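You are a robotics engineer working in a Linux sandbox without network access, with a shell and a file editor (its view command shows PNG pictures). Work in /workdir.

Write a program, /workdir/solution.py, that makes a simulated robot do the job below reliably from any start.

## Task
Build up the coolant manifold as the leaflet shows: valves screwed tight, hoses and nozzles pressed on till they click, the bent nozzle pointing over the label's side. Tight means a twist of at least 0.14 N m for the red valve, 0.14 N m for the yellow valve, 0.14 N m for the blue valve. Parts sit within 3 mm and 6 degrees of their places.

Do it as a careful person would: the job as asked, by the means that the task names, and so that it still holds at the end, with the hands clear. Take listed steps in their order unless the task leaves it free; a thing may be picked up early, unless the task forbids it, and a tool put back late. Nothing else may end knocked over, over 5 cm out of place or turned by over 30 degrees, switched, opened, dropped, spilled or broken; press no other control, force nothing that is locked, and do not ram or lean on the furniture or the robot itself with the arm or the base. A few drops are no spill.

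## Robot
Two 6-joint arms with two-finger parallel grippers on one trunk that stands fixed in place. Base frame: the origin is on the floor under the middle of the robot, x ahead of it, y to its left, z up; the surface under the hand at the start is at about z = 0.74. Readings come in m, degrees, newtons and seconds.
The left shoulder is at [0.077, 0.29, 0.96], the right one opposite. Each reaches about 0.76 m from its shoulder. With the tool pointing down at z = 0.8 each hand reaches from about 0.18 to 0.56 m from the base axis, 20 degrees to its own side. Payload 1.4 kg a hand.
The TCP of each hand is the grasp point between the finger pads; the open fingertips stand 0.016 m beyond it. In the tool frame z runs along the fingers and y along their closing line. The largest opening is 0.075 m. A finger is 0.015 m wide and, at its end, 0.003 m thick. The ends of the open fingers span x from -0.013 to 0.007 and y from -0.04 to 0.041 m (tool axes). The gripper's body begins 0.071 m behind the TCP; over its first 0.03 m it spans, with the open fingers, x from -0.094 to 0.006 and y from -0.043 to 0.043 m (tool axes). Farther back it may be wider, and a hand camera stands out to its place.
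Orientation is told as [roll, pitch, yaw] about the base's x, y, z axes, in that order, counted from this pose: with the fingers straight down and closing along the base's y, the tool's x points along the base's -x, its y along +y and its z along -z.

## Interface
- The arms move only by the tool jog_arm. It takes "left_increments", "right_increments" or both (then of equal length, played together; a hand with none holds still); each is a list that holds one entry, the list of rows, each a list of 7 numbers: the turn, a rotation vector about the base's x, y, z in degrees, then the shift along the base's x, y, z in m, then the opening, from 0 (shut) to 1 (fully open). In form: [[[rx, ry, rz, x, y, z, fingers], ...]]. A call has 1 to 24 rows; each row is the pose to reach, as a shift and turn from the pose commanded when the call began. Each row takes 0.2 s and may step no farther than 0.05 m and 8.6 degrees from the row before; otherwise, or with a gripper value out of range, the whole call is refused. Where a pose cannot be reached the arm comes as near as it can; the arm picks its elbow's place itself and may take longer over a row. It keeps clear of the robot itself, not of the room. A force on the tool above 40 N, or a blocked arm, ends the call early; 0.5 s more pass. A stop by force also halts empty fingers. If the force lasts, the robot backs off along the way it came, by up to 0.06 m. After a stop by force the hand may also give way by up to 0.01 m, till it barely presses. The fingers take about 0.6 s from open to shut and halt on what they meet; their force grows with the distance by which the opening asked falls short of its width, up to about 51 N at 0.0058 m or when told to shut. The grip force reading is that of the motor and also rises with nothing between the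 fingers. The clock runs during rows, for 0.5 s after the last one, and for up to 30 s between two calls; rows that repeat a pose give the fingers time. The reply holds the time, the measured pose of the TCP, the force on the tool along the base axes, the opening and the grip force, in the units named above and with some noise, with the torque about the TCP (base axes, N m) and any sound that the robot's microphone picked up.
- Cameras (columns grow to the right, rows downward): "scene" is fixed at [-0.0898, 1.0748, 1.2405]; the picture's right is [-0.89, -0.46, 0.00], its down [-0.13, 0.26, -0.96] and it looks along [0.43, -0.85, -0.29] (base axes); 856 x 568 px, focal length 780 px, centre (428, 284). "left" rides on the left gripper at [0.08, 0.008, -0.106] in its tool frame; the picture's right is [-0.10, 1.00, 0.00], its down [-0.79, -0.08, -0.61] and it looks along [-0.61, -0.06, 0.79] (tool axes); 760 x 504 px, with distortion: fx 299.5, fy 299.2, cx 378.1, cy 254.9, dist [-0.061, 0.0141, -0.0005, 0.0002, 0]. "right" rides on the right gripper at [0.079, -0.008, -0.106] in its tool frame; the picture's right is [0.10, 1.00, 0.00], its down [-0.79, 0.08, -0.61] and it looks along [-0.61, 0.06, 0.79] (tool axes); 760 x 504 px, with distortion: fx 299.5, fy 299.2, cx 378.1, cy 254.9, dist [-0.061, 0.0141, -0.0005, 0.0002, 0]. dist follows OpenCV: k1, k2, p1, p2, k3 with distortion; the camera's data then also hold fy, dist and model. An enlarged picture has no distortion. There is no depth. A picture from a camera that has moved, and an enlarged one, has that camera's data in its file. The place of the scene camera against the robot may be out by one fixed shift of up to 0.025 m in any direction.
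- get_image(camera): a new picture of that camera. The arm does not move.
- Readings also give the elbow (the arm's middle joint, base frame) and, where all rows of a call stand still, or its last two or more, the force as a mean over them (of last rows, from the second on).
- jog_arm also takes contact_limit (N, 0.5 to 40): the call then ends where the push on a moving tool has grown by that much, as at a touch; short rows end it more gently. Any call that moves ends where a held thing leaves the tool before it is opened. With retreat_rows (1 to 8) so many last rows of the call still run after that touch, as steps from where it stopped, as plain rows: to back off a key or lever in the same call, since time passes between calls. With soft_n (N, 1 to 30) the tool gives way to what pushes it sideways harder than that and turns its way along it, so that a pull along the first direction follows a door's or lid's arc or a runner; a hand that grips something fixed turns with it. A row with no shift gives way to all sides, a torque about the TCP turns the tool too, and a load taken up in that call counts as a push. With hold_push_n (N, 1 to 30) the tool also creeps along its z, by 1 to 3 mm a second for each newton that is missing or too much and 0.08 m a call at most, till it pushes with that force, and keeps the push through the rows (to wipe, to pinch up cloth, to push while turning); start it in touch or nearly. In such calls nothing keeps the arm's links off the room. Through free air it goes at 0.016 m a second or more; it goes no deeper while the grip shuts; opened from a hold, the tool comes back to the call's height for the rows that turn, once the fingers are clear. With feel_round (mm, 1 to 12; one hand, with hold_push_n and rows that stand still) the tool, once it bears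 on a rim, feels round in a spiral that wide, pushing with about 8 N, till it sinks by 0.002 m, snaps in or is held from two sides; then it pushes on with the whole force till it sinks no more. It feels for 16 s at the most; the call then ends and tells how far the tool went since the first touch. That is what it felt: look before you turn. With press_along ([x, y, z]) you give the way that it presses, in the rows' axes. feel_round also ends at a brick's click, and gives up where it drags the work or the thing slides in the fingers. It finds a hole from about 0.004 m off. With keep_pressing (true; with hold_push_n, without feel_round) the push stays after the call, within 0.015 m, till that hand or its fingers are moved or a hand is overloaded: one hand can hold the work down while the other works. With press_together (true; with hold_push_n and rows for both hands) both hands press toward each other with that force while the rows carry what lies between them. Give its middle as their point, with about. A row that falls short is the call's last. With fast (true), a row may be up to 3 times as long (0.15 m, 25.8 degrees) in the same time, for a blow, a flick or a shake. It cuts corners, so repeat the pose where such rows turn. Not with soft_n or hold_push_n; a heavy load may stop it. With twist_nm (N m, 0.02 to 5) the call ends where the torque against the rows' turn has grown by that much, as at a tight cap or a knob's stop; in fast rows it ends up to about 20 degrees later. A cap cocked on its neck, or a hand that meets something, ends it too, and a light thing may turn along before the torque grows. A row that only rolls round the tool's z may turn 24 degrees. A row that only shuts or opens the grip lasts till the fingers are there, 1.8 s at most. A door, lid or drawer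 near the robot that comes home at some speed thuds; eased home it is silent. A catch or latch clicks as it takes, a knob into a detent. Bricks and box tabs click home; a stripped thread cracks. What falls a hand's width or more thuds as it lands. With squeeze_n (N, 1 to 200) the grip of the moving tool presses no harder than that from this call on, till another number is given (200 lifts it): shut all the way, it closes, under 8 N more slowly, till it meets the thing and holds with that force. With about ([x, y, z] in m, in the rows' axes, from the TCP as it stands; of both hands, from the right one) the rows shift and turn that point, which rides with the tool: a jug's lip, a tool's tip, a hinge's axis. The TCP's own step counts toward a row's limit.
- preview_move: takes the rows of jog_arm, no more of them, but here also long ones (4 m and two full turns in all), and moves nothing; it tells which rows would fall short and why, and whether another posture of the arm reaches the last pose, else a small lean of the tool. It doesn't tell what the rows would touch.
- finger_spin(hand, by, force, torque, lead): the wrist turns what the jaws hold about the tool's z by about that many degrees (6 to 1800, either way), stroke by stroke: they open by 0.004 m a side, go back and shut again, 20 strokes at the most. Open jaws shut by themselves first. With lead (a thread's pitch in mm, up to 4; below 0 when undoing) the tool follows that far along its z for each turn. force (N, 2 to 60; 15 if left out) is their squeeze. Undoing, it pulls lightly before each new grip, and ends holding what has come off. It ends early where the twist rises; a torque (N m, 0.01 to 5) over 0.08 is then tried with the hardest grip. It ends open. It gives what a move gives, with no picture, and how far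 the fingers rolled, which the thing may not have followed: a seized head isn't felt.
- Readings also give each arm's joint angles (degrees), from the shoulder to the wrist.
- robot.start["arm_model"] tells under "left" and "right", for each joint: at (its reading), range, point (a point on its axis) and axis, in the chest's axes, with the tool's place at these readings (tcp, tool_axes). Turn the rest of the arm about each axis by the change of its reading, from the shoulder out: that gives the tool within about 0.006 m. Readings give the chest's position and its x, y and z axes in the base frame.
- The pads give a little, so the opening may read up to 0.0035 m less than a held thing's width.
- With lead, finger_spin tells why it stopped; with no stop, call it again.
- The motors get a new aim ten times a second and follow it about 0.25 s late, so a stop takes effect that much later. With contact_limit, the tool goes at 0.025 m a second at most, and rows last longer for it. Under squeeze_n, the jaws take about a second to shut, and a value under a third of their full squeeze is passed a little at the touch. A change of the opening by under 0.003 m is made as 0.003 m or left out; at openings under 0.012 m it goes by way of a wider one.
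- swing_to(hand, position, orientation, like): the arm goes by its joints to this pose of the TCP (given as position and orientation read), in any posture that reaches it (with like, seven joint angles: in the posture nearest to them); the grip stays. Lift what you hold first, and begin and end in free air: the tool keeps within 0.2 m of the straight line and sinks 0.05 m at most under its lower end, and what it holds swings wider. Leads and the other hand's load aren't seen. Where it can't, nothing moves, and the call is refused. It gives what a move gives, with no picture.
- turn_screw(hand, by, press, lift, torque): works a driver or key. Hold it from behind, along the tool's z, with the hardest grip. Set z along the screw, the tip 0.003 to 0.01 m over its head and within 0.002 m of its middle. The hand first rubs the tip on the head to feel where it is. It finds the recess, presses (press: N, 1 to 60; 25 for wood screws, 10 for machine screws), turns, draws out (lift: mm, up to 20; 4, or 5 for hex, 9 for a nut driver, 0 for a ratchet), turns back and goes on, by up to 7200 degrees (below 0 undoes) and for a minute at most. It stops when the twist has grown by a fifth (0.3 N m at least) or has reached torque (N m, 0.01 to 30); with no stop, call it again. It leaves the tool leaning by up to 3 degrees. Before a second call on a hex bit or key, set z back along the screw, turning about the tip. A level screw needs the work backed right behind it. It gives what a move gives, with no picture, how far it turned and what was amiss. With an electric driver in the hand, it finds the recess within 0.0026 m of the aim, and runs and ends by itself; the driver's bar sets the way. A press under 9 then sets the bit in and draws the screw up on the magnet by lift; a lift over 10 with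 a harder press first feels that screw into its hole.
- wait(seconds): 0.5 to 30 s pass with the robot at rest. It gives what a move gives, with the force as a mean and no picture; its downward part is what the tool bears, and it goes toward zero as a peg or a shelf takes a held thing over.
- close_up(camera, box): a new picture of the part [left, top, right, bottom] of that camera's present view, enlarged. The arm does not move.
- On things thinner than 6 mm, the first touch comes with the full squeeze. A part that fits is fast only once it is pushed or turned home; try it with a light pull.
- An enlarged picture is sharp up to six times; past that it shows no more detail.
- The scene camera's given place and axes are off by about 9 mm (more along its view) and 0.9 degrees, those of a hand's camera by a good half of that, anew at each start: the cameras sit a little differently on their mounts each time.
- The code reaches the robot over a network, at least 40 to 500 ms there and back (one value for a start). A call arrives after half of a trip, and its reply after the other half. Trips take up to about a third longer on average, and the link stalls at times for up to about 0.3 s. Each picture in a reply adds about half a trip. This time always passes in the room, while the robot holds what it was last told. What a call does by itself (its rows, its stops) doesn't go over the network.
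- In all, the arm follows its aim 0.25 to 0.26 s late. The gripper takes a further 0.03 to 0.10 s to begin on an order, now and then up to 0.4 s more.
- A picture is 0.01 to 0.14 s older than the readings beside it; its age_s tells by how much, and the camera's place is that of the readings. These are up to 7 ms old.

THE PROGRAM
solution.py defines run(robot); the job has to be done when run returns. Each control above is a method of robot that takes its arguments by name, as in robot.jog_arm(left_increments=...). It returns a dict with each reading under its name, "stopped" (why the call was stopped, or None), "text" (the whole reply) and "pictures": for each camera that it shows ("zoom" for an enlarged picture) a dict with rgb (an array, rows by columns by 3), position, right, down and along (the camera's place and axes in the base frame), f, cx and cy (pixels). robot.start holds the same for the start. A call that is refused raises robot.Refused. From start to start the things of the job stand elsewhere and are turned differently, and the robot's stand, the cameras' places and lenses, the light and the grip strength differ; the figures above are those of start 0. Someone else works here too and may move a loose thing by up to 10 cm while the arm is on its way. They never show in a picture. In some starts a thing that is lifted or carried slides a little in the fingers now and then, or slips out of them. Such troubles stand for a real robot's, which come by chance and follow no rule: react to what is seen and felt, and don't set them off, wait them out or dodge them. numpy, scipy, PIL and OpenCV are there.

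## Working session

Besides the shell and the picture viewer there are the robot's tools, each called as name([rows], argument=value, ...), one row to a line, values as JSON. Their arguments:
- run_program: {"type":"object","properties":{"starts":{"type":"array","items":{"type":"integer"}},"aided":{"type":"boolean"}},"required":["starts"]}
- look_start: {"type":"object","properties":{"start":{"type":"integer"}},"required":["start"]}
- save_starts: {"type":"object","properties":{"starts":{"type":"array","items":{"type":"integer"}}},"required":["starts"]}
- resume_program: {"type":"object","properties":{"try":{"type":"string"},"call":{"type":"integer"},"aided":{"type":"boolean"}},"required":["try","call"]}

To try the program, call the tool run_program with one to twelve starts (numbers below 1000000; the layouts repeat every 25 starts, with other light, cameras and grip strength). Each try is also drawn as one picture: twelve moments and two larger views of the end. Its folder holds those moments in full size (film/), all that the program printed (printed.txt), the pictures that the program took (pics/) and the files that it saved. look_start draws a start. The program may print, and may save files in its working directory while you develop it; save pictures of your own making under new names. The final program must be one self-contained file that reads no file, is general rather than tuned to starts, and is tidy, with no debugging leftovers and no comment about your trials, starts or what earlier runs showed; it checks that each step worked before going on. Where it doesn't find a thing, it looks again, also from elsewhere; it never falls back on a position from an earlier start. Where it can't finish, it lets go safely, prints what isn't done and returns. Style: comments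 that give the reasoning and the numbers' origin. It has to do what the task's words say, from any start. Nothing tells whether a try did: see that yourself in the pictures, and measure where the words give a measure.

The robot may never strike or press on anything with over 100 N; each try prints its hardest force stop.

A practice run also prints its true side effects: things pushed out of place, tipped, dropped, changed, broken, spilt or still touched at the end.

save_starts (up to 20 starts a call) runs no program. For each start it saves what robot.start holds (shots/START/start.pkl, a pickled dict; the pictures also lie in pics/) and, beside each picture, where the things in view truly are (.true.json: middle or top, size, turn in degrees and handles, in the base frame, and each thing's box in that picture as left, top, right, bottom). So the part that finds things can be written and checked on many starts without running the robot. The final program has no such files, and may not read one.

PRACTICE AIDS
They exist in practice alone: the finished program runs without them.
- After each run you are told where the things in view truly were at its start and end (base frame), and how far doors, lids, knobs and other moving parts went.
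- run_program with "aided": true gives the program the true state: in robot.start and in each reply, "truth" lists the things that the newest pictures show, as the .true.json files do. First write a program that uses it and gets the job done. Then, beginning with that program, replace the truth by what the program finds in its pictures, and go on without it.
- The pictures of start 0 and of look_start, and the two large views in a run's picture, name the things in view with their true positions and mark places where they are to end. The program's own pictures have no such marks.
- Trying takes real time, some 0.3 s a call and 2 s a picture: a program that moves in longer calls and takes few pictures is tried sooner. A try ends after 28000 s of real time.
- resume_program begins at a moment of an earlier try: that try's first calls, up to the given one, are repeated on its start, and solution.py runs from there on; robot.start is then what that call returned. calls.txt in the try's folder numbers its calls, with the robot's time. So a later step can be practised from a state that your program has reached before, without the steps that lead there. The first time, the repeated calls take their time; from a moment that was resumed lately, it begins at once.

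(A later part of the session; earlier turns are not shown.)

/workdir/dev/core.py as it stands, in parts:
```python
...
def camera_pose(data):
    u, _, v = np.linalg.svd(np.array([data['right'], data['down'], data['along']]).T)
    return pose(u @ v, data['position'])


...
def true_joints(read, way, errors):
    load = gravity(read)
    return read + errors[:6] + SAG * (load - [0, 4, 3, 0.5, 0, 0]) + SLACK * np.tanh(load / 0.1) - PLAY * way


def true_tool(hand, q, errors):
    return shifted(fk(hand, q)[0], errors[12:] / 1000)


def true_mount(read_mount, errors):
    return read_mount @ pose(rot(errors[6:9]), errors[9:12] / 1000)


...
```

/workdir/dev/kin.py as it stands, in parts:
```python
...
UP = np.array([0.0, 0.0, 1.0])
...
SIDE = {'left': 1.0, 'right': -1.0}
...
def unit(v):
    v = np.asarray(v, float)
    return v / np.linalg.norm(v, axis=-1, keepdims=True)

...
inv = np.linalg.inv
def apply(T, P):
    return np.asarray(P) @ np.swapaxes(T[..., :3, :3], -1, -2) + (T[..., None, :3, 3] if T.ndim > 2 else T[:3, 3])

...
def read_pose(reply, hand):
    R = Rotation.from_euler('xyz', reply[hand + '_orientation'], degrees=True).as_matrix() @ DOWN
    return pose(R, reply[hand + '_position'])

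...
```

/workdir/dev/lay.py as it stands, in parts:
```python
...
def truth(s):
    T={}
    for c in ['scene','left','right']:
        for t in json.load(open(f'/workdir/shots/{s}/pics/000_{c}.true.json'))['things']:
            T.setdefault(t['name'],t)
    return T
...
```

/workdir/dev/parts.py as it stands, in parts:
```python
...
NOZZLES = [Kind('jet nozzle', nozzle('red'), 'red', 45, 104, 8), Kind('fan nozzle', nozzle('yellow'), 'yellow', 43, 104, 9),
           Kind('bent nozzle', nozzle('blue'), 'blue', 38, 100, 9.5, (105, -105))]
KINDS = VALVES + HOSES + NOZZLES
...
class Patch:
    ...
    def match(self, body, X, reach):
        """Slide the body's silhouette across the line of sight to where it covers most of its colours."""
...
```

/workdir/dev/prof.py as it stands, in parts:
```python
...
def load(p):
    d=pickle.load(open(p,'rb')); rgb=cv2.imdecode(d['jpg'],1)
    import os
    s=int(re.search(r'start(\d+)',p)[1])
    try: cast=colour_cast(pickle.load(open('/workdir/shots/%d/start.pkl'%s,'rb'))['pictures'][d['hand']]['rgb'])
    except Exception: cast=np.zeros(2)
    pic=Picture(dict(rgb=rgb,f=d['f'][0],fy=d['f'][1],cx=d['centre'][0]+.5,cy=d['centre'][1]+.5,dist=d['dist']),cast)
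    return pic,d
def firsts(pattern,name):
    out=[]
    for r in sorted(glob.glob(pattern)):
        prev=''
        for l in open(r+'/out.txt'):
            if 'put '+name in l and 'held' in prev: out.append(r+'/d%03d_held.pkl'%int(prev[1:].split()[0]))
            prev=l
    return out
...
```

View /tmp/m.png

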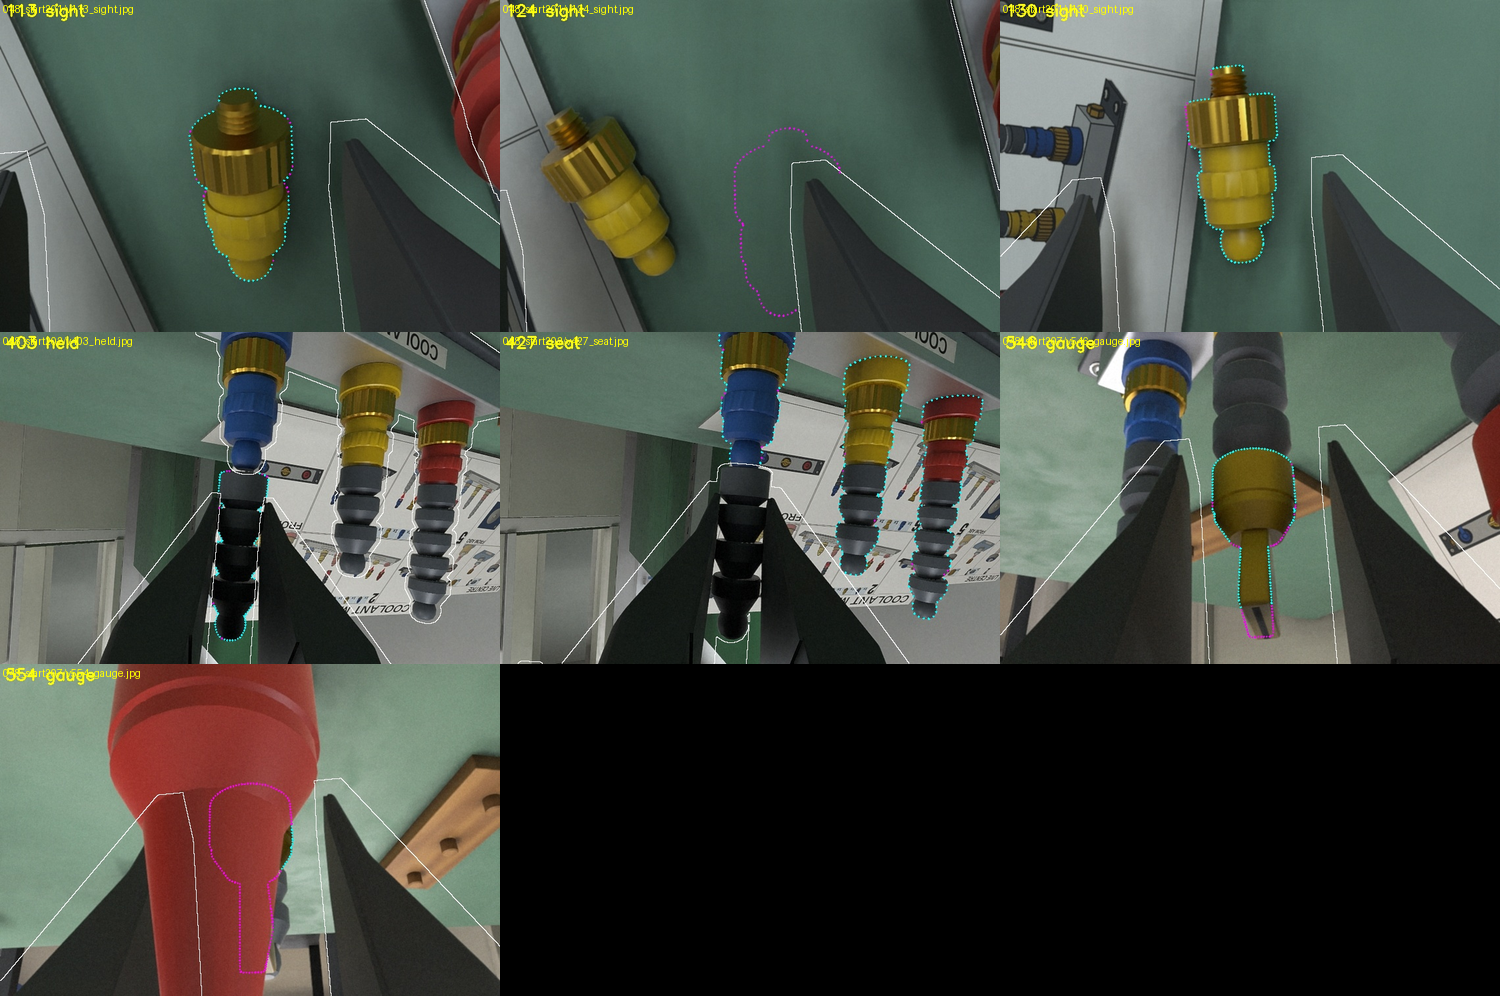

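```bash
cd /workdir/dev; ls ../runs/048_start201 | grep -v "^[vd][0-9]\|^ck_"; cat calib.py; python3 -c "
import json; d=json.load(open('/workdir/shots/1/pics/000_scene.true.json')); print(str(d)[:600])"; cat lay.py | head -20
```

```text
calls.txt
film
film.png
lags.txt
out.txt
pics
printed.txt
replies.txt
solution.py
votes.npy
from core import *
#BEGIN
def blobs(view, colour, least):
    count, _, stats, centres = cv2.connectedComponentsWithStats((view.map(colour) > 0.5).astype(np.uint8))
    return [(centres[k], stats[k, 4]) for k in range(1, count) if stats[k, 4] >= least]


def ring_guesses(view):
    """Poses of the manifold in the camera's frame, from pairs of spots that may be two of its rings."""
    C = view.camera
    spots = {colour: [(C[:3, :3] @ view.ray(uv), area) for uv, area in blobs(view, colour, 60)] for colour in COLOURS}
    found = []
    for one, other in itertools.combinations(COLOURS, 2):
        for (a, area_a), (b, area_b), slope in itertools.product(spots[one], spots[other], (-0.15, -0.07, 0, 0.07, 0.15)):
            normal = np.array([0, slope, 1])
            if max(a @ normal, b @ normal) > -0.1:
                continue
            A, B = -a / (a @ normal), -b / (b @ normal)
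            scale = (PORTS[one] - PORTS[other])[1] / np.linalg.norm(A - B)
            areas = np.array([area_a / (a @ normal) ** 2, area_b / (b @ normal) ** 2]) * (scale / view.f[0]) ** 2
            along = unit(A - B)
            up = unit(UP - along * along[2])
            M = pose(np.stack([np.cross(along, up), along, up], 1), C[:3, 3] + scale * A - along * PORTS[one][1] - 0.036 * up)
            if 3e-4 < areas.min() and areas.max() < 2.5e-3 and abs(M[2, 3] - TABLE) < 0.06:
                X = inv(C) @ M
                match = [sample(view.map(colour), view.project(apply(X, 0.85 * points[32:64] + 0.15 * PORTS[colour]))[None]).mean()
                         for points, colour in RINGS]
                found.append((min(match) + sum(match), X))
    return [X for match, X in sorted(found, key=lambda entry: -entry[0])[:3] if match > 2.2]


def spread(degrees, metres):
    return np.diag(np.r_[np.radians(np.broadcast_to(degrees, 3)), np.broadcast_to(metres, 3)] ** 2)


def find_rings(view):
    for X in ring_guesses(view):
        X, covariance, share = fit([(view, view.hidden)], RINGS, X, spread(8, 0.02), (12, 8, 6, 4, 3, 3, 3))
        if share > 0.75:
            return X, covariance
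    return None


def find_tips(views):
    view = views[0]
    X = inv(view.arm.read_mount)
    bright = np.sort([v.rgb.sum(2) for v in views], 0)[-2]
    bright = cv2.resize(bright, None, fx=4, fy=4, interpolation=cv2.INTER_CUBIC)
    tips = []
    for side in (-1, 1):
        u, v = np.round(4 * view.project(apply(X, [-0.01, side * (view.gap / 2 + 0.004), -0.025]))).astype(int)
        tip = np.round(4 * view.project(apply(X, APEX * [1, side, 1] + [0, side * view.gap / 2, 0]))).astype(int)
        dark, light = np.median(bright[v - 8:v + 8, u - 8:u + 8]), np.percentile(bright[tip[1] - 160:tip[1], tip[0] - 120:tip[0] + 120], 15)
        labels = cv2.connectedComponents((bright < (dark + light) / 2).astype(np.uint8))[1]
        rows, columns = np.nonzero(labels[:, tip[0] - 120:tip[0] + 120] == labels[v, u])
        if not len(rows) or abs(rows.min() - tip[1]) > 120:
            return None
        tips.append([columns[rows < rows.min() + 6].mean() + tip[0] - 120 + 0.5, rows.min()])
    return np.array(tips) / 4 - 0.5


def departures(X0, X):
    D = inv(X0) @ X
    return np.concatenate([Rotation.from_matrix(D[:, :3, :3]).as_rotvec(), D[:, :3, 3]], 1)


class Calibration:
    def __init__(self, arms):
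        self.arms, self.place = arms, None
        self.sightings = {arm: [] for arm in arms}

    @staticmethod
    def pose_of(place):
        return pose(rot([0, 0, place[2]]), [place[0] / 1000, place[1] / 1000, TABLE])

    @property
    def manifold(self):
        return self.pose_of(self.place)

    def add(self, view, X, covariance):
        weight = np.linalg.cholesky(inv(covariance + spread([0.2, 1.0, 0.2], 0.0007)))
        self.sightings[view.arm].append((view.read, view.way, X, weight))
        if self.place is None:
            M = view.camera @ X
            self.place = np.r_[M[:2, 3] * 1000, np.degrees(np.arctan2(M[1, 0], M[0, 0]))]
        self.solve()

    def misfit(self, arm, place, errors, robust=None):
        parts = [errors / ERROR_SPREAD]
        mount = true_mount(arm.read_mount, errors)
        if arm.tips is not None:
            tips = [APEX * [1, side, 1] + [0, side * 0.0375, 0] for side in (-1, 1)]
            parts.append((arm.lens.project(apply(inv(mount), tips)) - arm.tips).ravel() / 0.7)
        if self.sightings[arm]:
            read, way, X, weight = (np.array(column) for column in zip(*self.sightings[arm]))
            expected = inv(true_tool(arm.hand, true_joints(read, way, errors), errors) @ mount) @ self.pose_of(place)
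            parts.append(np.einsum('nij,ni->nj', weight, departures(X, expected)).ravel())
        return np.concatenate(parts)

    def solve(self):
        for scale in (30, 8, 3, 3):
            H, g = 1e-6 * np.eye(33), np.zeros(33)
            for n, arm in enumerate(self.arms):
                x = np.r_[self.place, arm.errors]
                r = self.misfit(arm, x[:3], x[3:])
                J = np.stack([(self.misfit(arm, y[:3], y[3:]) - r) / 0.01 for y in x + 0.01 * np.eye(18)], 1)
                w = 1 / (1 + (r / scale) ** 2)
                count = 6 * len(self.sightings[arm])
                if count:
                    w[-count:] /= np.repeat(1 + ((r[-count:].reshape(-1, 6) ** 2).sum(1) / (3 * scale) ** 2) ** 2, 6)
                index = np.r_[0:3, 3 + 15 * n:18 + 15 * n]
                H[np.ix_(index, index)] += (J.T * w) @ J
                g[index] += (J.T * w) @ r
            step = np.linalg.solve(H, g)
            self.place = self.place - step[:3]
            for n, arm in enumerate(self.arms):
                arm.errors = arm.errors - step[3 + 15 * n:18 + 15 * n]


SURVEY = [((0.25, 0.40, 0.97), 10, 0), ((0.44, 0.38, 1.00), 5, 16), ((0.54, 0.30, 1.02), 0, 30),
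          ((0.50, 0.07, 1.01), -15, 31), ((0.40, 0.06, 0.97), -10, 14), ((0.28, 0.08, 0.96), -25, 0)]
{'time_s': 0.0, 'things': [{'name': 'red valve', 'centre': [0.38, -0.048, 0.753], 'size': [0.028, 0.028, 0.061], 'yaw': -149.0, 'tilt': 97, 'foot_top_z': [0.73, 0.776], 'box': [314, 361, 351, 379]}, {'name': 'long jointed hose', 'centre': [0.586, -0.424, 0.798], 'size': [0.022, 0.022, 0.092], 'yaw': -97.0, 'tilt': 0, 'foot_top_z': [0.752, 0.844], 'box': [584, 337, 602, 402]}, {'name': 'jet nozzle', 'centre': [0.378, -0.147, 0.748], 'size': [0.022, 0.022, 0.045], 'yaw': 92.0, 'tilt': 104, 'foot_top_z': [0.73, 0.767], 'box': [358, 380, 373, 395]}, {'name': 'yellow valve', 'centre': [0.616, 0.014
import json,pickle,glob,numpy as np
def truth(s):
    T={}
    for c in ['scene','left','right']:
        for t in json.load(open(f'/workdir/shots/{s}/pics/000_{c}.true.json'))['things']:
            T.setdefault(t['name'],t)
    return T
if __name__=='__main__':
    names=set()
    for s in range(40): names|=set(truth(s))
    print(names)
    import matplotlib
```

```bash
cd /workdir/dev; cat > sightstat.py <<'EOF'
import sys; sys.path.insert(0,'/workdir/dev')
from job import *
from lay import truth
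import glob,re,gzip,os,types
np.set_printoptions(precision=1,suppress=True,linewidth=200)
rows=[]
for run in sorted(glob.glob('/workdir/runs/04[2-9]_start*')+glob.glob('/workdir/runs/05*_start*')):
    s=int(run.split('start')[1]); tr=truth(s%25)
    if not os.path.exists(run+'/out.txt'): continue
    try: st=[json for json in glob.glob(run+'/pics/000_*.json')]
    except: continue
    import json
    mounts={}
    seen=set()
    for line in open(run+'/out.txt'):
        m=re.match(r'\[(\d+) \d+s\] sight (\w+) (\w+) True',line)
        if not m: continue
        n,name=int(m[1]),m[2]+' '+m[3]; kind=[k for k in KINDS if k.name==name][0]
        t=tr.get(name.replace(' hose',' jointed hose'))
        d=pickle.load(open('%s/d%03d_sight.pkl'%(run,n),'rb')); hand=d['hand']
        nominal={'left':([0.08,0.008,-0.106],[-0.10,1,0],[-0.79,-0.08,-0.61],[-0.61,-0.06,0.79]),'right':([0.079,-0.008,-0.106],[0.10,1,0],[-0.79,0.08,-0.61],[-0.61,0.06,0.79])}[hand]
        if hand not in mounts:
            S=pickle.load(open('/workdir/shots/%d/start.pkl'%(s%25),'rb')); mounts[hand]=inv(read_pose(S,hand))@camera_pose(S['pictures'][hand])
        tool=true_tool(hand,true_joints(d['read'],d['way'],d['errors']),d['errors']); C=tool@true_mount(mounts[hand],d['errors'])
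        p=apply(C@d['items'][0],kind.middle)
        if t is None or kind is NOZZLES[2]: continue
        e=1000*(p-t['centre'])
        if np.linalg.norm(e)>12: continue
        los=unit(p-C[:3,3]); rad=unit((p-[0.06,0.3*SIDE[hand],0])*[1,1,0]); R=np.linalg.norm((p-[0.06,0.3*SIDE[hand],0])[:2])
        rows.append((run[-12:],hand,name,R,e,los,rad,d['read']))
if __name__=='__main__':
  for r in sorted(rows,key=lambda r:r[3]):
    run,hand,name,R,e,los,rad,q=r
    print(run,hand[0],name[:9].ljust(9),'R%.2f'%R,'rad %5.1f tan %5.1f z %5.1f'%(e@rad,e@np.cross(UP,rad),e[2]),' los %5.1f perp %4.1f'%(e@los,np.linalg.norm(e-los*(e@los))),q.round().astype(int))
EOF
python3 sightstat.py
```

```text
s/044_start3 l yellow va R0.27 rad  -5.9 tan   1.2 z  -1.2  los   1.6 perp  6.0 [-26  14 155   6 -38 107]
s/042_start3 l yellow va R0.27 rad  -5.6 tan   3.3 z  -0.6  los   1.2 perp  6.4 [-23  12 155   4 -38 109]
s/043_start3 l yellow va R0.27 rad  -4.5 tan   1.1 z  -0.8  los   1.2 perp  4.6 [-25  13 155   5 -38 108]
048_start202 l red valve R0.27 rad  -3.2 tan   3.6 z   0.6  los  -2.1 perp  4.4 [-11  33 109  54   0   6]
/045_start11 r fan nozzl R0.29 rad  -0.9 tan   0.7 z   4.8  los  -4.6 perp  1.9 [-23  19 138  17  25 -80]
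/047_start11 r fan nozzl R0.29 rad  -0.5 tan   1.5 z   5.1  los  -4.7 perp  2.6 [-23  37 111  53  25 -74]
/045_start11 r fan nozzl R0.29 rad  -0.3 tan   0.9 z   5.3  los  -4.5 perp  3.0 [-30  47  91  77  13 -77]
/043_start11 r short hos R0.30 rad  -1.1 tan   1.8 z   2.3  los  -2.3 perp  2.1 [-16  50  92  68 -28  39]
/044_start11 r short hos R0.30 rad  -0.5 tan   2.9 z   2.2  los  -2.3 perp  2.8 [-15  48  94  66 -26  40]
s/042_start3 l red valve R0.34 rad  -6.0 tan  -1.7 z  -2.1  los  -3.9 perp  5.3 [-15   9 156 -32  16  17]
s/043_start3 l red valve R0.34 rad  -5.7 tan  -1.6 z  -1.9  los  -1.0 perp  6.1 [-23  25 114  26   2  15]
s/044_start3 l red valve R0.34 rad  -5.6 tan  -1.8 z  -2.6  los  -2.9 perp  5.7 [-17  13 151 -31  15  16]
/044_start11 l red valve R0.35 rad   1.4 tan   0.1 z  -1.8  los   2.1 perp  0.7 [ -7  11 142  -5  -3  -6]
/043_start11 l red valve R0.35 rad   1.8 tan  -0.2 z  -1.8  los   2.5 perp  0.8 [ -9   9 151 -21  -5  -7]
/042_start11 l red valve R0.35 rad   2.5 tan   0.5 z  -2.9  los   3.5 perp  1.6 [ -8  12 153 -30  -5  -6]
s/042_start5 l yellow va R0.35 rad   6.8 tan  -2.6 z  -1.6  los   4.2 perp  6.2 [-25  38  98  50  -4  40]
s/044_start5 l yellow va R0.35 rad   7.5 tan  -2.5 z  -1.6  los   6.8 perp  4.2 [-11  18 135   0  29  44]
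s/043_start5 l yellow va R0.35 rad   8.1 tan  -3.3 z  -1.7  los   7.8 perp  4.5 [-11  17 136   0  29  44]
s/043_start3 r short hos R0.36 rad  -2.1 tan   1.2 z  -2.1  los   1.4 perp  2.8 [-14  21 130  15 -10 109]
s/044_start3 r short hos R0.37 rad  -1.5 tan   1.7 z  -2.4  los   1.6 perp  2.9 [-14  21 130  15  -9 109]
048_start210 l blue valv R0.37 rad   4.1 tan  -5.0 z   0.9  los  -0.8 perp  6.5 [-41  33 102  40  -5 -41]
048_start210 r medium ho R0.38 rad  -7.0 tan  -7.0 z   2.4  los  -2.8 perp  9.8 [ 15  46  96  50  32 -68]
048_start217 r fan nozzl R0.39 rad  -3.0 tan   7.2 z   2.0  los  -4.1 perp  6.9 [-15  44  92  52 -20  73]
048_start202 l yellow va R0.39 rad  -2.2 tan  -0.9 z  -0.8  los   0.7 perp  2.5 [-13  30 129   9 -35 115]
048_start207 r fan nozzl R0.39 rad  -6.0 tan   1.6 z   0.7  los  -5.3 perp  3.3 [ 13  20 127   4   7  14]
048_start202 r short hos R0.39 rad  -2.2 tan   1.5 z  -0.2  los  -0.7 perp  2.6 [ -6  53  75  66 -11  43]
048_start207 r medium ho R0.40 rad  -2.8 tan   0.9 z  -0.3  los  -1.4 perp  2.7 [-22  31 107  25  -4 -11]
048_start220 l yellow va R0.42 rad  -4.0 tan -10.6 z  -1.5  los   3.6 perp 10.9 [-47  51  77  58 -17  70]
s/042_start5 l red valve R0.42 rad   7.5 tan  -1.6 z  -0.9  los   3.8 perp  6.7 [-38  54  67  64   0   0]
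s/044_start5 l red valve R0.42 rad   7.8 tan  -1.5 z  -1.7  los   7.3 perp  3.5 [-38  23 124   2  -3   0]
s/043_start5 l red valve R0.42 rad   8.3 tan  -1.4 z  -1.5  los   5.4 perp  6.7 [-38  49  76  59   0   0]
048_start202 r fan nozzl R0.43 rad  -0.3 tan   0.5 z  -0.7  los   0.5 perp  0.7 [-15  31 109  15 -16 -33]
048_start207 r short hos R0.43 rad  -5.2 tan   5.6 z  -0.4  los   0.4 perp  7.6 [ 56  56  76  59  39 -68]
048_start220 l red valve R0.43 rad  -8.7 tan  -4.7 z  -3.8  los   2.7 perp 10.2 [ -6  35 100  28  23  62]
048_start210 l short hos R0.43 rad   0.5 tan  -9.1 z   2.2  los   0.8 perp  9.4 [-35  23 125  -5   6   9]
048_start220 l red valve R0.43 rad  -7.8 tan  -6.5 z  -3.9  los   5.1 perp  9.6 [-14  56  61  68   4  54]
048_start207 l yellow va R0.43 rad  -1.3 tan  -2.4 z   0.4  los  -0.6 perp  2.7 [-61  36 114  13 -37 100]
s/044_start5 r short hos R0.43 rad   1.0 tan  -5.9 z  -0.9  los  -1.8 perp  5.8 [ -2  35 105  20 -23 -38]
/043_start11 r jet nozzl R0.44 rad  -1.3 tan   1.6 z   0.3  los  -0.3 perp  2.1 [ 46  60  64  71  22 -52]
s/043_start5 r short hos R0.44 rad   2.5 tan  -3.9 z  -2.6  los   2.2 perp  4.8 [  8  58  59  67   2 -32]
s/043_start5 r short hos R0.44 rad   2.7 tan  -5.1 z  -2.3  los   1.6 perp  6.0 [  7  59  63  65   4 -33]
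/047_start11 r jet nozzl R0.44 rad  -0.3 tan   1.3 z   1.7  los  -1.5 perp  1.6 [ 45  60  61  70  22 -51]
/045_start11 r jet nozzl R0.44 rad  -0.2 tan   1.3 z   1.7  los  -1.5 perp  1.5 [ 45  60  62  70  22 -51]
/046_start11 r jet nozzl R0.44 rad   0.2 tan   1.5 z   1.9  los  -1.6 perp  1.8 [ 45  60  62  70  22 -51]
/044_start11 r jet nozzl R0.44 rad   0.3 tan   1.5 z   2.2  los  -1.9 perp  1.9 [ 45  60  62  70  22 -51]
048_start217 r medium ho R0.44 rad  -3.0 tan   2.9 z  -1.9  los   0.8 perp  4.5 [-15  35 105  17 -19 -37]
s/044_start3 r medium ho R0.46 rad  -2.6 tan   5.8 z   0.0  los   1.0 perp  6.3 [ 54  49  88  39  34 -86]
s/043_start3 r medium ho R0.46 rad  -2.5 tan   6.1 z  -0.2  los   1.7 perp  6.4 [ 53  52  81  49  29 -88]
048_start202 r jet nozzl R0.46 rad   1.4 tan   5.1 z   2.5  los  -2.5 perp  5.3 [ 49  55  82  45  42 -84]
s/042_start3 l medium ho R0.46 rad  -7.2 tan  -5.4 z  -0.6  los  -5.9 perp  6.9 [-43  29 119 -10  -3  -2]
048_start204 r jet nozzl R0.48 rad  -2.9 tan   5.4 z   0.8  los  -0.3 perp  6.2 [-14  53  80  46 -36 111]
048_start202 l blue valv R0.48 rad  -1.1 tan  -1.4 z  -1.5  los   1.4 perp  1.8 [-48  62  64  60 -34  74]
048_start204 r short hos R0.48 rad  -3.1 tan  10.3 z   2.3  los  -1.6 perp 10.9 [ 50  69  47  70  32 -64]
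s/044_start3 l blue valv R0.49 rad  -5.3 tan   0.6 z  -4.8  los  -0.0 perp  7.2 [ 11  42  87  23  -7 -14]
s/043_start3 l blue valv R0.49 rad  -4.3 tan  -0.4 z  -4.6  los   1.8 perp  6.1 [ 12  60  53  56  -3 -12]
/043_start11 r medium ho R0.50 rad  -2.7 tan   3.1 z  -2.0  los  -2.0 perp  4.1 [  5  39 100  10  11  27]
s/043_start5 l blue valv R0.50 rad   5.8 tan  -0.4 z  -1.3  los   3.9 perp  4.5 [-43  45  85  26  28  50]
s/044_start5 l blue valv R0.50 rad   6.1 tan  -0.2 z  -1.2  los   3.6 perp  5.1 [-47  51  70  46  15  50]
048_start213 r short hos R0.50 rad   6.2 tan   4.7 z  -1.9  los   4.6 perp  6.6 [17 59 56 56 -6 20]
/044_start11 r medium ho R0.50 rad  -0.4 tan   2.5 z  -2.6  los   1.4 perp  3.3 [ 0 57 60 53 -3 25]
s/044_start3 l blue valv R0.50 rad   9.0 tan  -1.5 z  -5.6  los  10.1 perp  3.7 [ 10  44  86  19  -8 -13]
048_start217 l blue valv R0.50 rad  -4.9 tan   1.0 z  -5.3  los   3.3 perp  6.5 [-18  55  61  59   8  77]
048_start210 l red valve R0.50 rad  -1.8 tan -10.5 z  -4.5  los   8.6 perp  7.8 [-23  59  57  63  -6  96]
048_start207 l red valve R0.50 rad  -6.1 tan   1.7 z  -5.7  los   0.2 perp  8.5 [ 5 52 69 45  0  3]
048_start217 r yellow va R0.51 rad  -2.6 tan   6.2 z  -3.9  los  -0.8 perp  7.7 [12 61 53 57 14 42]
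s/044_start5 r jet nozzl R0.51 rad   1.5 tan  -4.1 z  -2.2  los   4.5 perp  2.0 [18 46 83 34 24 55]
s/043_start5 r jet nozzl R0.51 rad   1.8 tan  -2.9 z  -1.8  los   3.5 perp  1.8 [13 57 59 56  9 54]
s/042_start5 r jet nozzl R0.51 rad   1.9 tan  -3.5 z  -1.6  los   3.5 perp  2.4 [12 58 57 58  7 53]
048_start210 r yellow va R0.51 rad  -8.2 tan  -3.3 z  -4.2  los  -1.3 perp  9.7 [26 51 70 39  4 22]
048_start210 r long hose R0.52 rad  -7.5 tan  -6.4 z  -3.0  los  -5.9 perp  8.4 [-17  31  97   9 -20 -20]
048_start213 l yellow va R0.52 rad  -0.8 tan   8.3 z  -0.7  los   4.8 perp  6.8 [-48  42  93  11 -27 -45]
s/044_start5 r medium ho R0.52 rad   1.3 tan  -4.7 z  -3.0  los   0.4 perp  5.7 [-25  40 105  -7 -25 -20]
s/043_start5 r medium ho R0.52 rad   1.6 tan  -4.2 z  -2.8  los   1.0 perp  5.2 [-24  42  99   2 -22 -21]
s/044_start3 r long hose R0.53 rad  -4.2 tan   3.7 z  -5.0  los  -0.7 perp  7.6 [ 7 32 94 10 13 14]
s/043_start3 r long hose R0.53 rad  -4.1 tan   4.2 z  -4.0  los  -1.9 perp  6.9 [ 9 36 88 20 28 33]
048_start217 r long hose R0.53 rad  -2.8 tan   5.4 z  -4.5  los   2.0 perp  7.3 [-19  35  92  11 -13 -18]
/044_start11 l yellow va R0.54 rad  -1.1 tan   2.0 z  -5.2  los   2.6 perp  5.1 [-23  48  77  27  -2  -5]
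/044_start11 r long hose R0.54 rad  -0.1 tan   5.1 z  -4.6  los   0.9 perp  6.8 [-17  37  88  16  22  25]
/042_start11 l yellow va R0.54 rad  -1.1 tan   0.6 z  -4.5  los   2.4 perp  4.0 [-24  53  67  33  -3  -8]
/043_start11 l yellow va R0.54 rad  -1.0 tan   1.1 z  -4.6  los   2.5 perp  4.2 [-23  54  65  39  -1  -6]
/043_start11 r long hose R0.54 rad   0.7 tan   6.4 z  -3.9  los   0.5 perp  7.5 [-17  36  90  14  22  25]
s/044_start3 l fan nozzl R0.54 rad  -9.5 tan  -3.8 z  -4.3  los  -6.8 perp  8.8 [-34  44  93  -4 -16 -15]
s/043_start3 l fan nozzl R0.54 rad  -8.8 tan  -4.5 z  -5.0  los  -5.7 perp  9.5 [-34  45  92  -1 -15 -16]
048_start213 r long hose R0.55 rad   5.1 tan   7.1 z  -4.6  los   9.4 perp  3.2 [-21  59  44  67 -42 -80]
048_start207 r long hose R0.55 rad  -3.3 tan   4.3 z  -3.8  los   0.9 perp  6.6 [ -6  36  88  12 -10  -8]
s/044_start5 r long hose R0.55 rad   3.7 tan  -5.2 z  -5.3  los   1.1 perp  8.2 [-20  53  55  53 -43 -58]
s/043_start3 r jet nozzl R0.55 rad  -5.4 tan   3.8 z  -1.2  los  -3.4 perp  5.8 [21 63 50 49  6 49]
s/043_start5 r long hose R0.55 rad   5.1 tan  -3.9 z  -5.1  los   8.2 perp  0.3 [-4 44 75 28 30 42]
s/042_start3 r jet nozzl R0.55 rad  -4.9 tan   4.3 z  -0.7  los  -4.2 perp  5.0 [26 63 51 46 20 53]
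s/044_start3 r jet nozzl R0.55 rad  -4.4 tan   3.8 z  -1.3  los  -2.3 perp  5.5 [18 65 48 50 -4 49]
048_start207 l jet nozzl R0.57 rad  -7.8 tan  -3.2 z  -3.3  los  -3.5 perp  8.3 [-31  62  51  48 -20 -63]
/043_start11 l blue valv R0.58 rad  -1.6 tan   0.8 z  -5.4  los   2.3 perp  5.1 [-15  59  56  40  -4 -11]
/044_start11 l blue valv R0.58 rad  -1.4 tan   0.1 z  -5.7  los   2.8 perp  5.2 [-15  60  54  41  -4 -12]
048_start207 r blue valv R0.58 rad  -4.9 tan   8.3 z  -1.5  los   3.4 perp  9.1 [ 50  51  76  24  -1 -87]
048_start202 r long hose R0.58 rad  -1.6 tan   4.5 z  -3.8  los   1.6 perp  5.9 [-5 40 84  9 -2 -1]
048_start204 l yellow va R0.59 rad  -7.9 tan   1.3 z  -0.0  los  -6.1 perp  5.2 [-21  66  46  37  36   8]
048_start213 l blue valv R0.59 rad   4.9 tan   6.5 z  -2.9  los   1.7 perp  8.5 [-8 62 57 30 27 33]
048_start202 r medium ho R0.62 rad  -4.3 tan   7.5 z  -3.4  los  -4.2 perp  8.3 [21 64 48 36 15 47]
048_start217 l red valve R0.65 rad  -3.2 tan   0.9 z  -4.5  los  -0.8 perp  5.6 [-31  66  49  25  29  29]
048_start217 r jet nozzl R0.66 rad  -4.1 tan   3.8 z  -5.7  los   0.9 perp  8.0 [-27  66  54  16 -23 -33]
048_start213 r medium ho R0.68 rad   4.4 tan   6.3 z  -4.6  los   8.9 perp  0.8 [ -7  71  42  25 -31 -68]
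048_start210 r jet nozzl R0.70 rad  -0.4 tan  -0.2 z  -5.1  los   1.8 perp  4.8 [  2  74  40  11 -13  22]
```

```bash
cd /workdir/runs; for s in 201 210 213 204 217 202 207 220; do echo -n "$s: "; awk '/\] put /{printf " | %s%s", substr($4,1,2), substr($5,1,1)} /in\?/{gsub(/[\[\]]/," "); printf " %.0f", $NF} /nudged/{printf "n"}' 048_start$s/out.txt; echo; done; awk -F'[][ ]' '$2>=385 && $2<=402' 048_start202/out.txt | cut -c1-140;  for s in 210 213 204 217 207; do grep -B6 "TROUBLE.*not in the fingers" 048_start$s/out.txt | grep -E "shut|STOP|TROUBLE|held| at " | cut -c1-120; done
```

```text
201:  | rev 6 | yev 6 | blvn 4 | loh 2 | shhnn 10n 2 | meh 2 | jen 8 | fannn 8 | bennn 8
210:  | rev 4 | yev 7 | blv 4 | loh 3 | shhnn 11n 2 | mehn 2
213:  | rev 5 | yev 6 | blv 4 | loh 2 | shhn 0
204:  | revnn 6 | yev 6 | blv 4 | loh 2 | shhnn 10nn 5nn 3 | shh 3 | meh 3
217:  | rev 5 | yevnn 6 | blv 7 | loh 2 | shhn 2 | mehn 3 | jennn 8 | fannn 8 | bennn 8
202:  | rev 5 | yev 5 | blv 4 | lohnn 2 | shh 2 | mehnn 11nn 12nn 11nn 12nn 12nn 12 | meh 2 | jenn 8 | fannn 10nn 12 10nn 11 9 | ben 7
207:  | revnn 7 | yevnn 7 | blv 5 | lohn 1 | shh 1 | meh 1 | jennn 9 | fan 8 | ben 8
220:  | rev 6 | yevn 6 | blv 6 | loh 2 | shhnn 3 | mehn 2 | jen 9 | fannn 7 | ben 9
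[386 744s]   seat 0.88 [ 1.4 -1.3  0.8  0.1  0.2 -0.4] [0.3 0.2 0.5]
[386 744s] gauge [0.93 0.9 ] [-0.6 -0.5  0.5] [-0.  -0.   0.1] tilt 0.1 turn 29.6
[387 746s] next medium hose 1.6 0.2
[389 752s] sight medium hose True [0.81 0.88 1.  ] [ 4.2 -1.1 -0.5] tilt 90 z 752.7
[389 752s] pick medium hose right cost 1.7 gap 0.036 slant 0 lean 55 q [ 46.  39. 126.  16.  35. -89.]
[390 754s]   down [-0.7  0.5 -0.6]  [-1.1 -0.6  1.1]
[391 755s]   down [0.3 1.6 0.6]  [ 0.  -0.6  0.8]
[393 758s]   down [0.8 1.3 0.7]  [-0.2  0.6 -0.1]
[394 759s]   shut 0.0212 0.022 [0.9 1.  0.9] [0.  0.8 0.7]
[396 761s] held medium hose 0.98 [ 0.6  0.   0.2 -1.   0.7  0. ] gap 0.0212
[396 761s] put medium hose [0.25] [40.]
[398 767s]   at 24 [ 1.12  1.76 25.4 ] [-1.3  0.   0.4] 
[399 767s] held medium hose 0.87 [ 0.3 -0.  -0.   0.2  0.  -0. ] gap 0.0212
[399 767s]   seat 0.94 [ 7.4 15.6 -0.1  0.9  0.3 -1.1] [0.5 0.3 0.3]
[402 771s]   at 16 [ 0.63  0.21 15.99] [-1.3 -1.5  0.5] 
[57 112s]   shut 0.0267 0.0278 [ 1.2 -1.   1.5] [-2.6  2.6  0.9]
[59 119s] STOP stopped in row 8 (left hand): the held thing left the tool; the commanded pose is now the measured one [-
[59 119s] TROUBLE the red valve is not in the fingers
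[143 282s]   shut 0.0598 0.061 [ 0.9 -0.6  1.4] [-0.9 -0.7  3.8]
[145 290s] STOP stopped in row 16 (left hand): the held thing left the tool; the commanded pose is now the measured one 
[145 290s] TROUBLE the yellow valve is not in the fingers
[389 734s]   shut 0.0 turn 0.0 [-1.97 -1.29  6.93]
[389 734s] TROUBLE the short hose is not in the fingers
[538 950s]   shut 0.0211 0.022 [ 1.2  1.2 -0.8] [-1.4  0.2  0.1]
[539 952s] STOP stopped in row 7 (right hand): the held thing left the tool; the commanded pose is now the measured one 
[539 952s] TROUBLE the jet nozzle is not in the fingers
[553 974s]   shut 0.0186 0.022 [0.8 0.2 1.4] [-2.7  1.6  1.4]
[554 976s] STOP stopped in row 8 (right hand): the held thing left the tool; the commanded pose is now the measured one 
[554 976s] TROUBLE the jet nozzle is not in the fingers
[591 1038s]   shut 0.0189 0.022 [3.6 0.5 2.5] [-0.6  0.2  0.5]
[593 1045s] STOP stopped in row 11 (right hand): the held thing left the tool; the commanded pose is now the measured on
[593 1045s] TROUBLE the jet nozzle is not in the fingers
[246 491s]   shut 0.0267 0.0278 [ 5.1 -1.7  0.9] [-1.4  0.5  2. ]
[247 493s] STOP stopped in row 8 (left hand): the held thing left the tool; the commanded pose is now the measured one [
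[247 493s] TROUBLE the blue valve is not in the fingers
[259 513s]   shut 0.0206 0.022 [ 4.5 -1.1 -0. ] [ 0.  -0.2  2. ]
[261 520s] STOP stopped in row 10 (left hand): the held thing left the tool; the commanded pose is now the measured one 
[261 520s] TROUBLE the blue valve is not in the fingers
[462 908s]   shut 0.021 0.022 [-0.2  1.6 -0.5] [0.7 0.  0.5]
[463 910s] STOP stopped in row 8 (left hand): the held thing left the tool; the commanded pose is now the measured one [
[463 910s] TROUBLE the jet nozzle is not in the fingers
```

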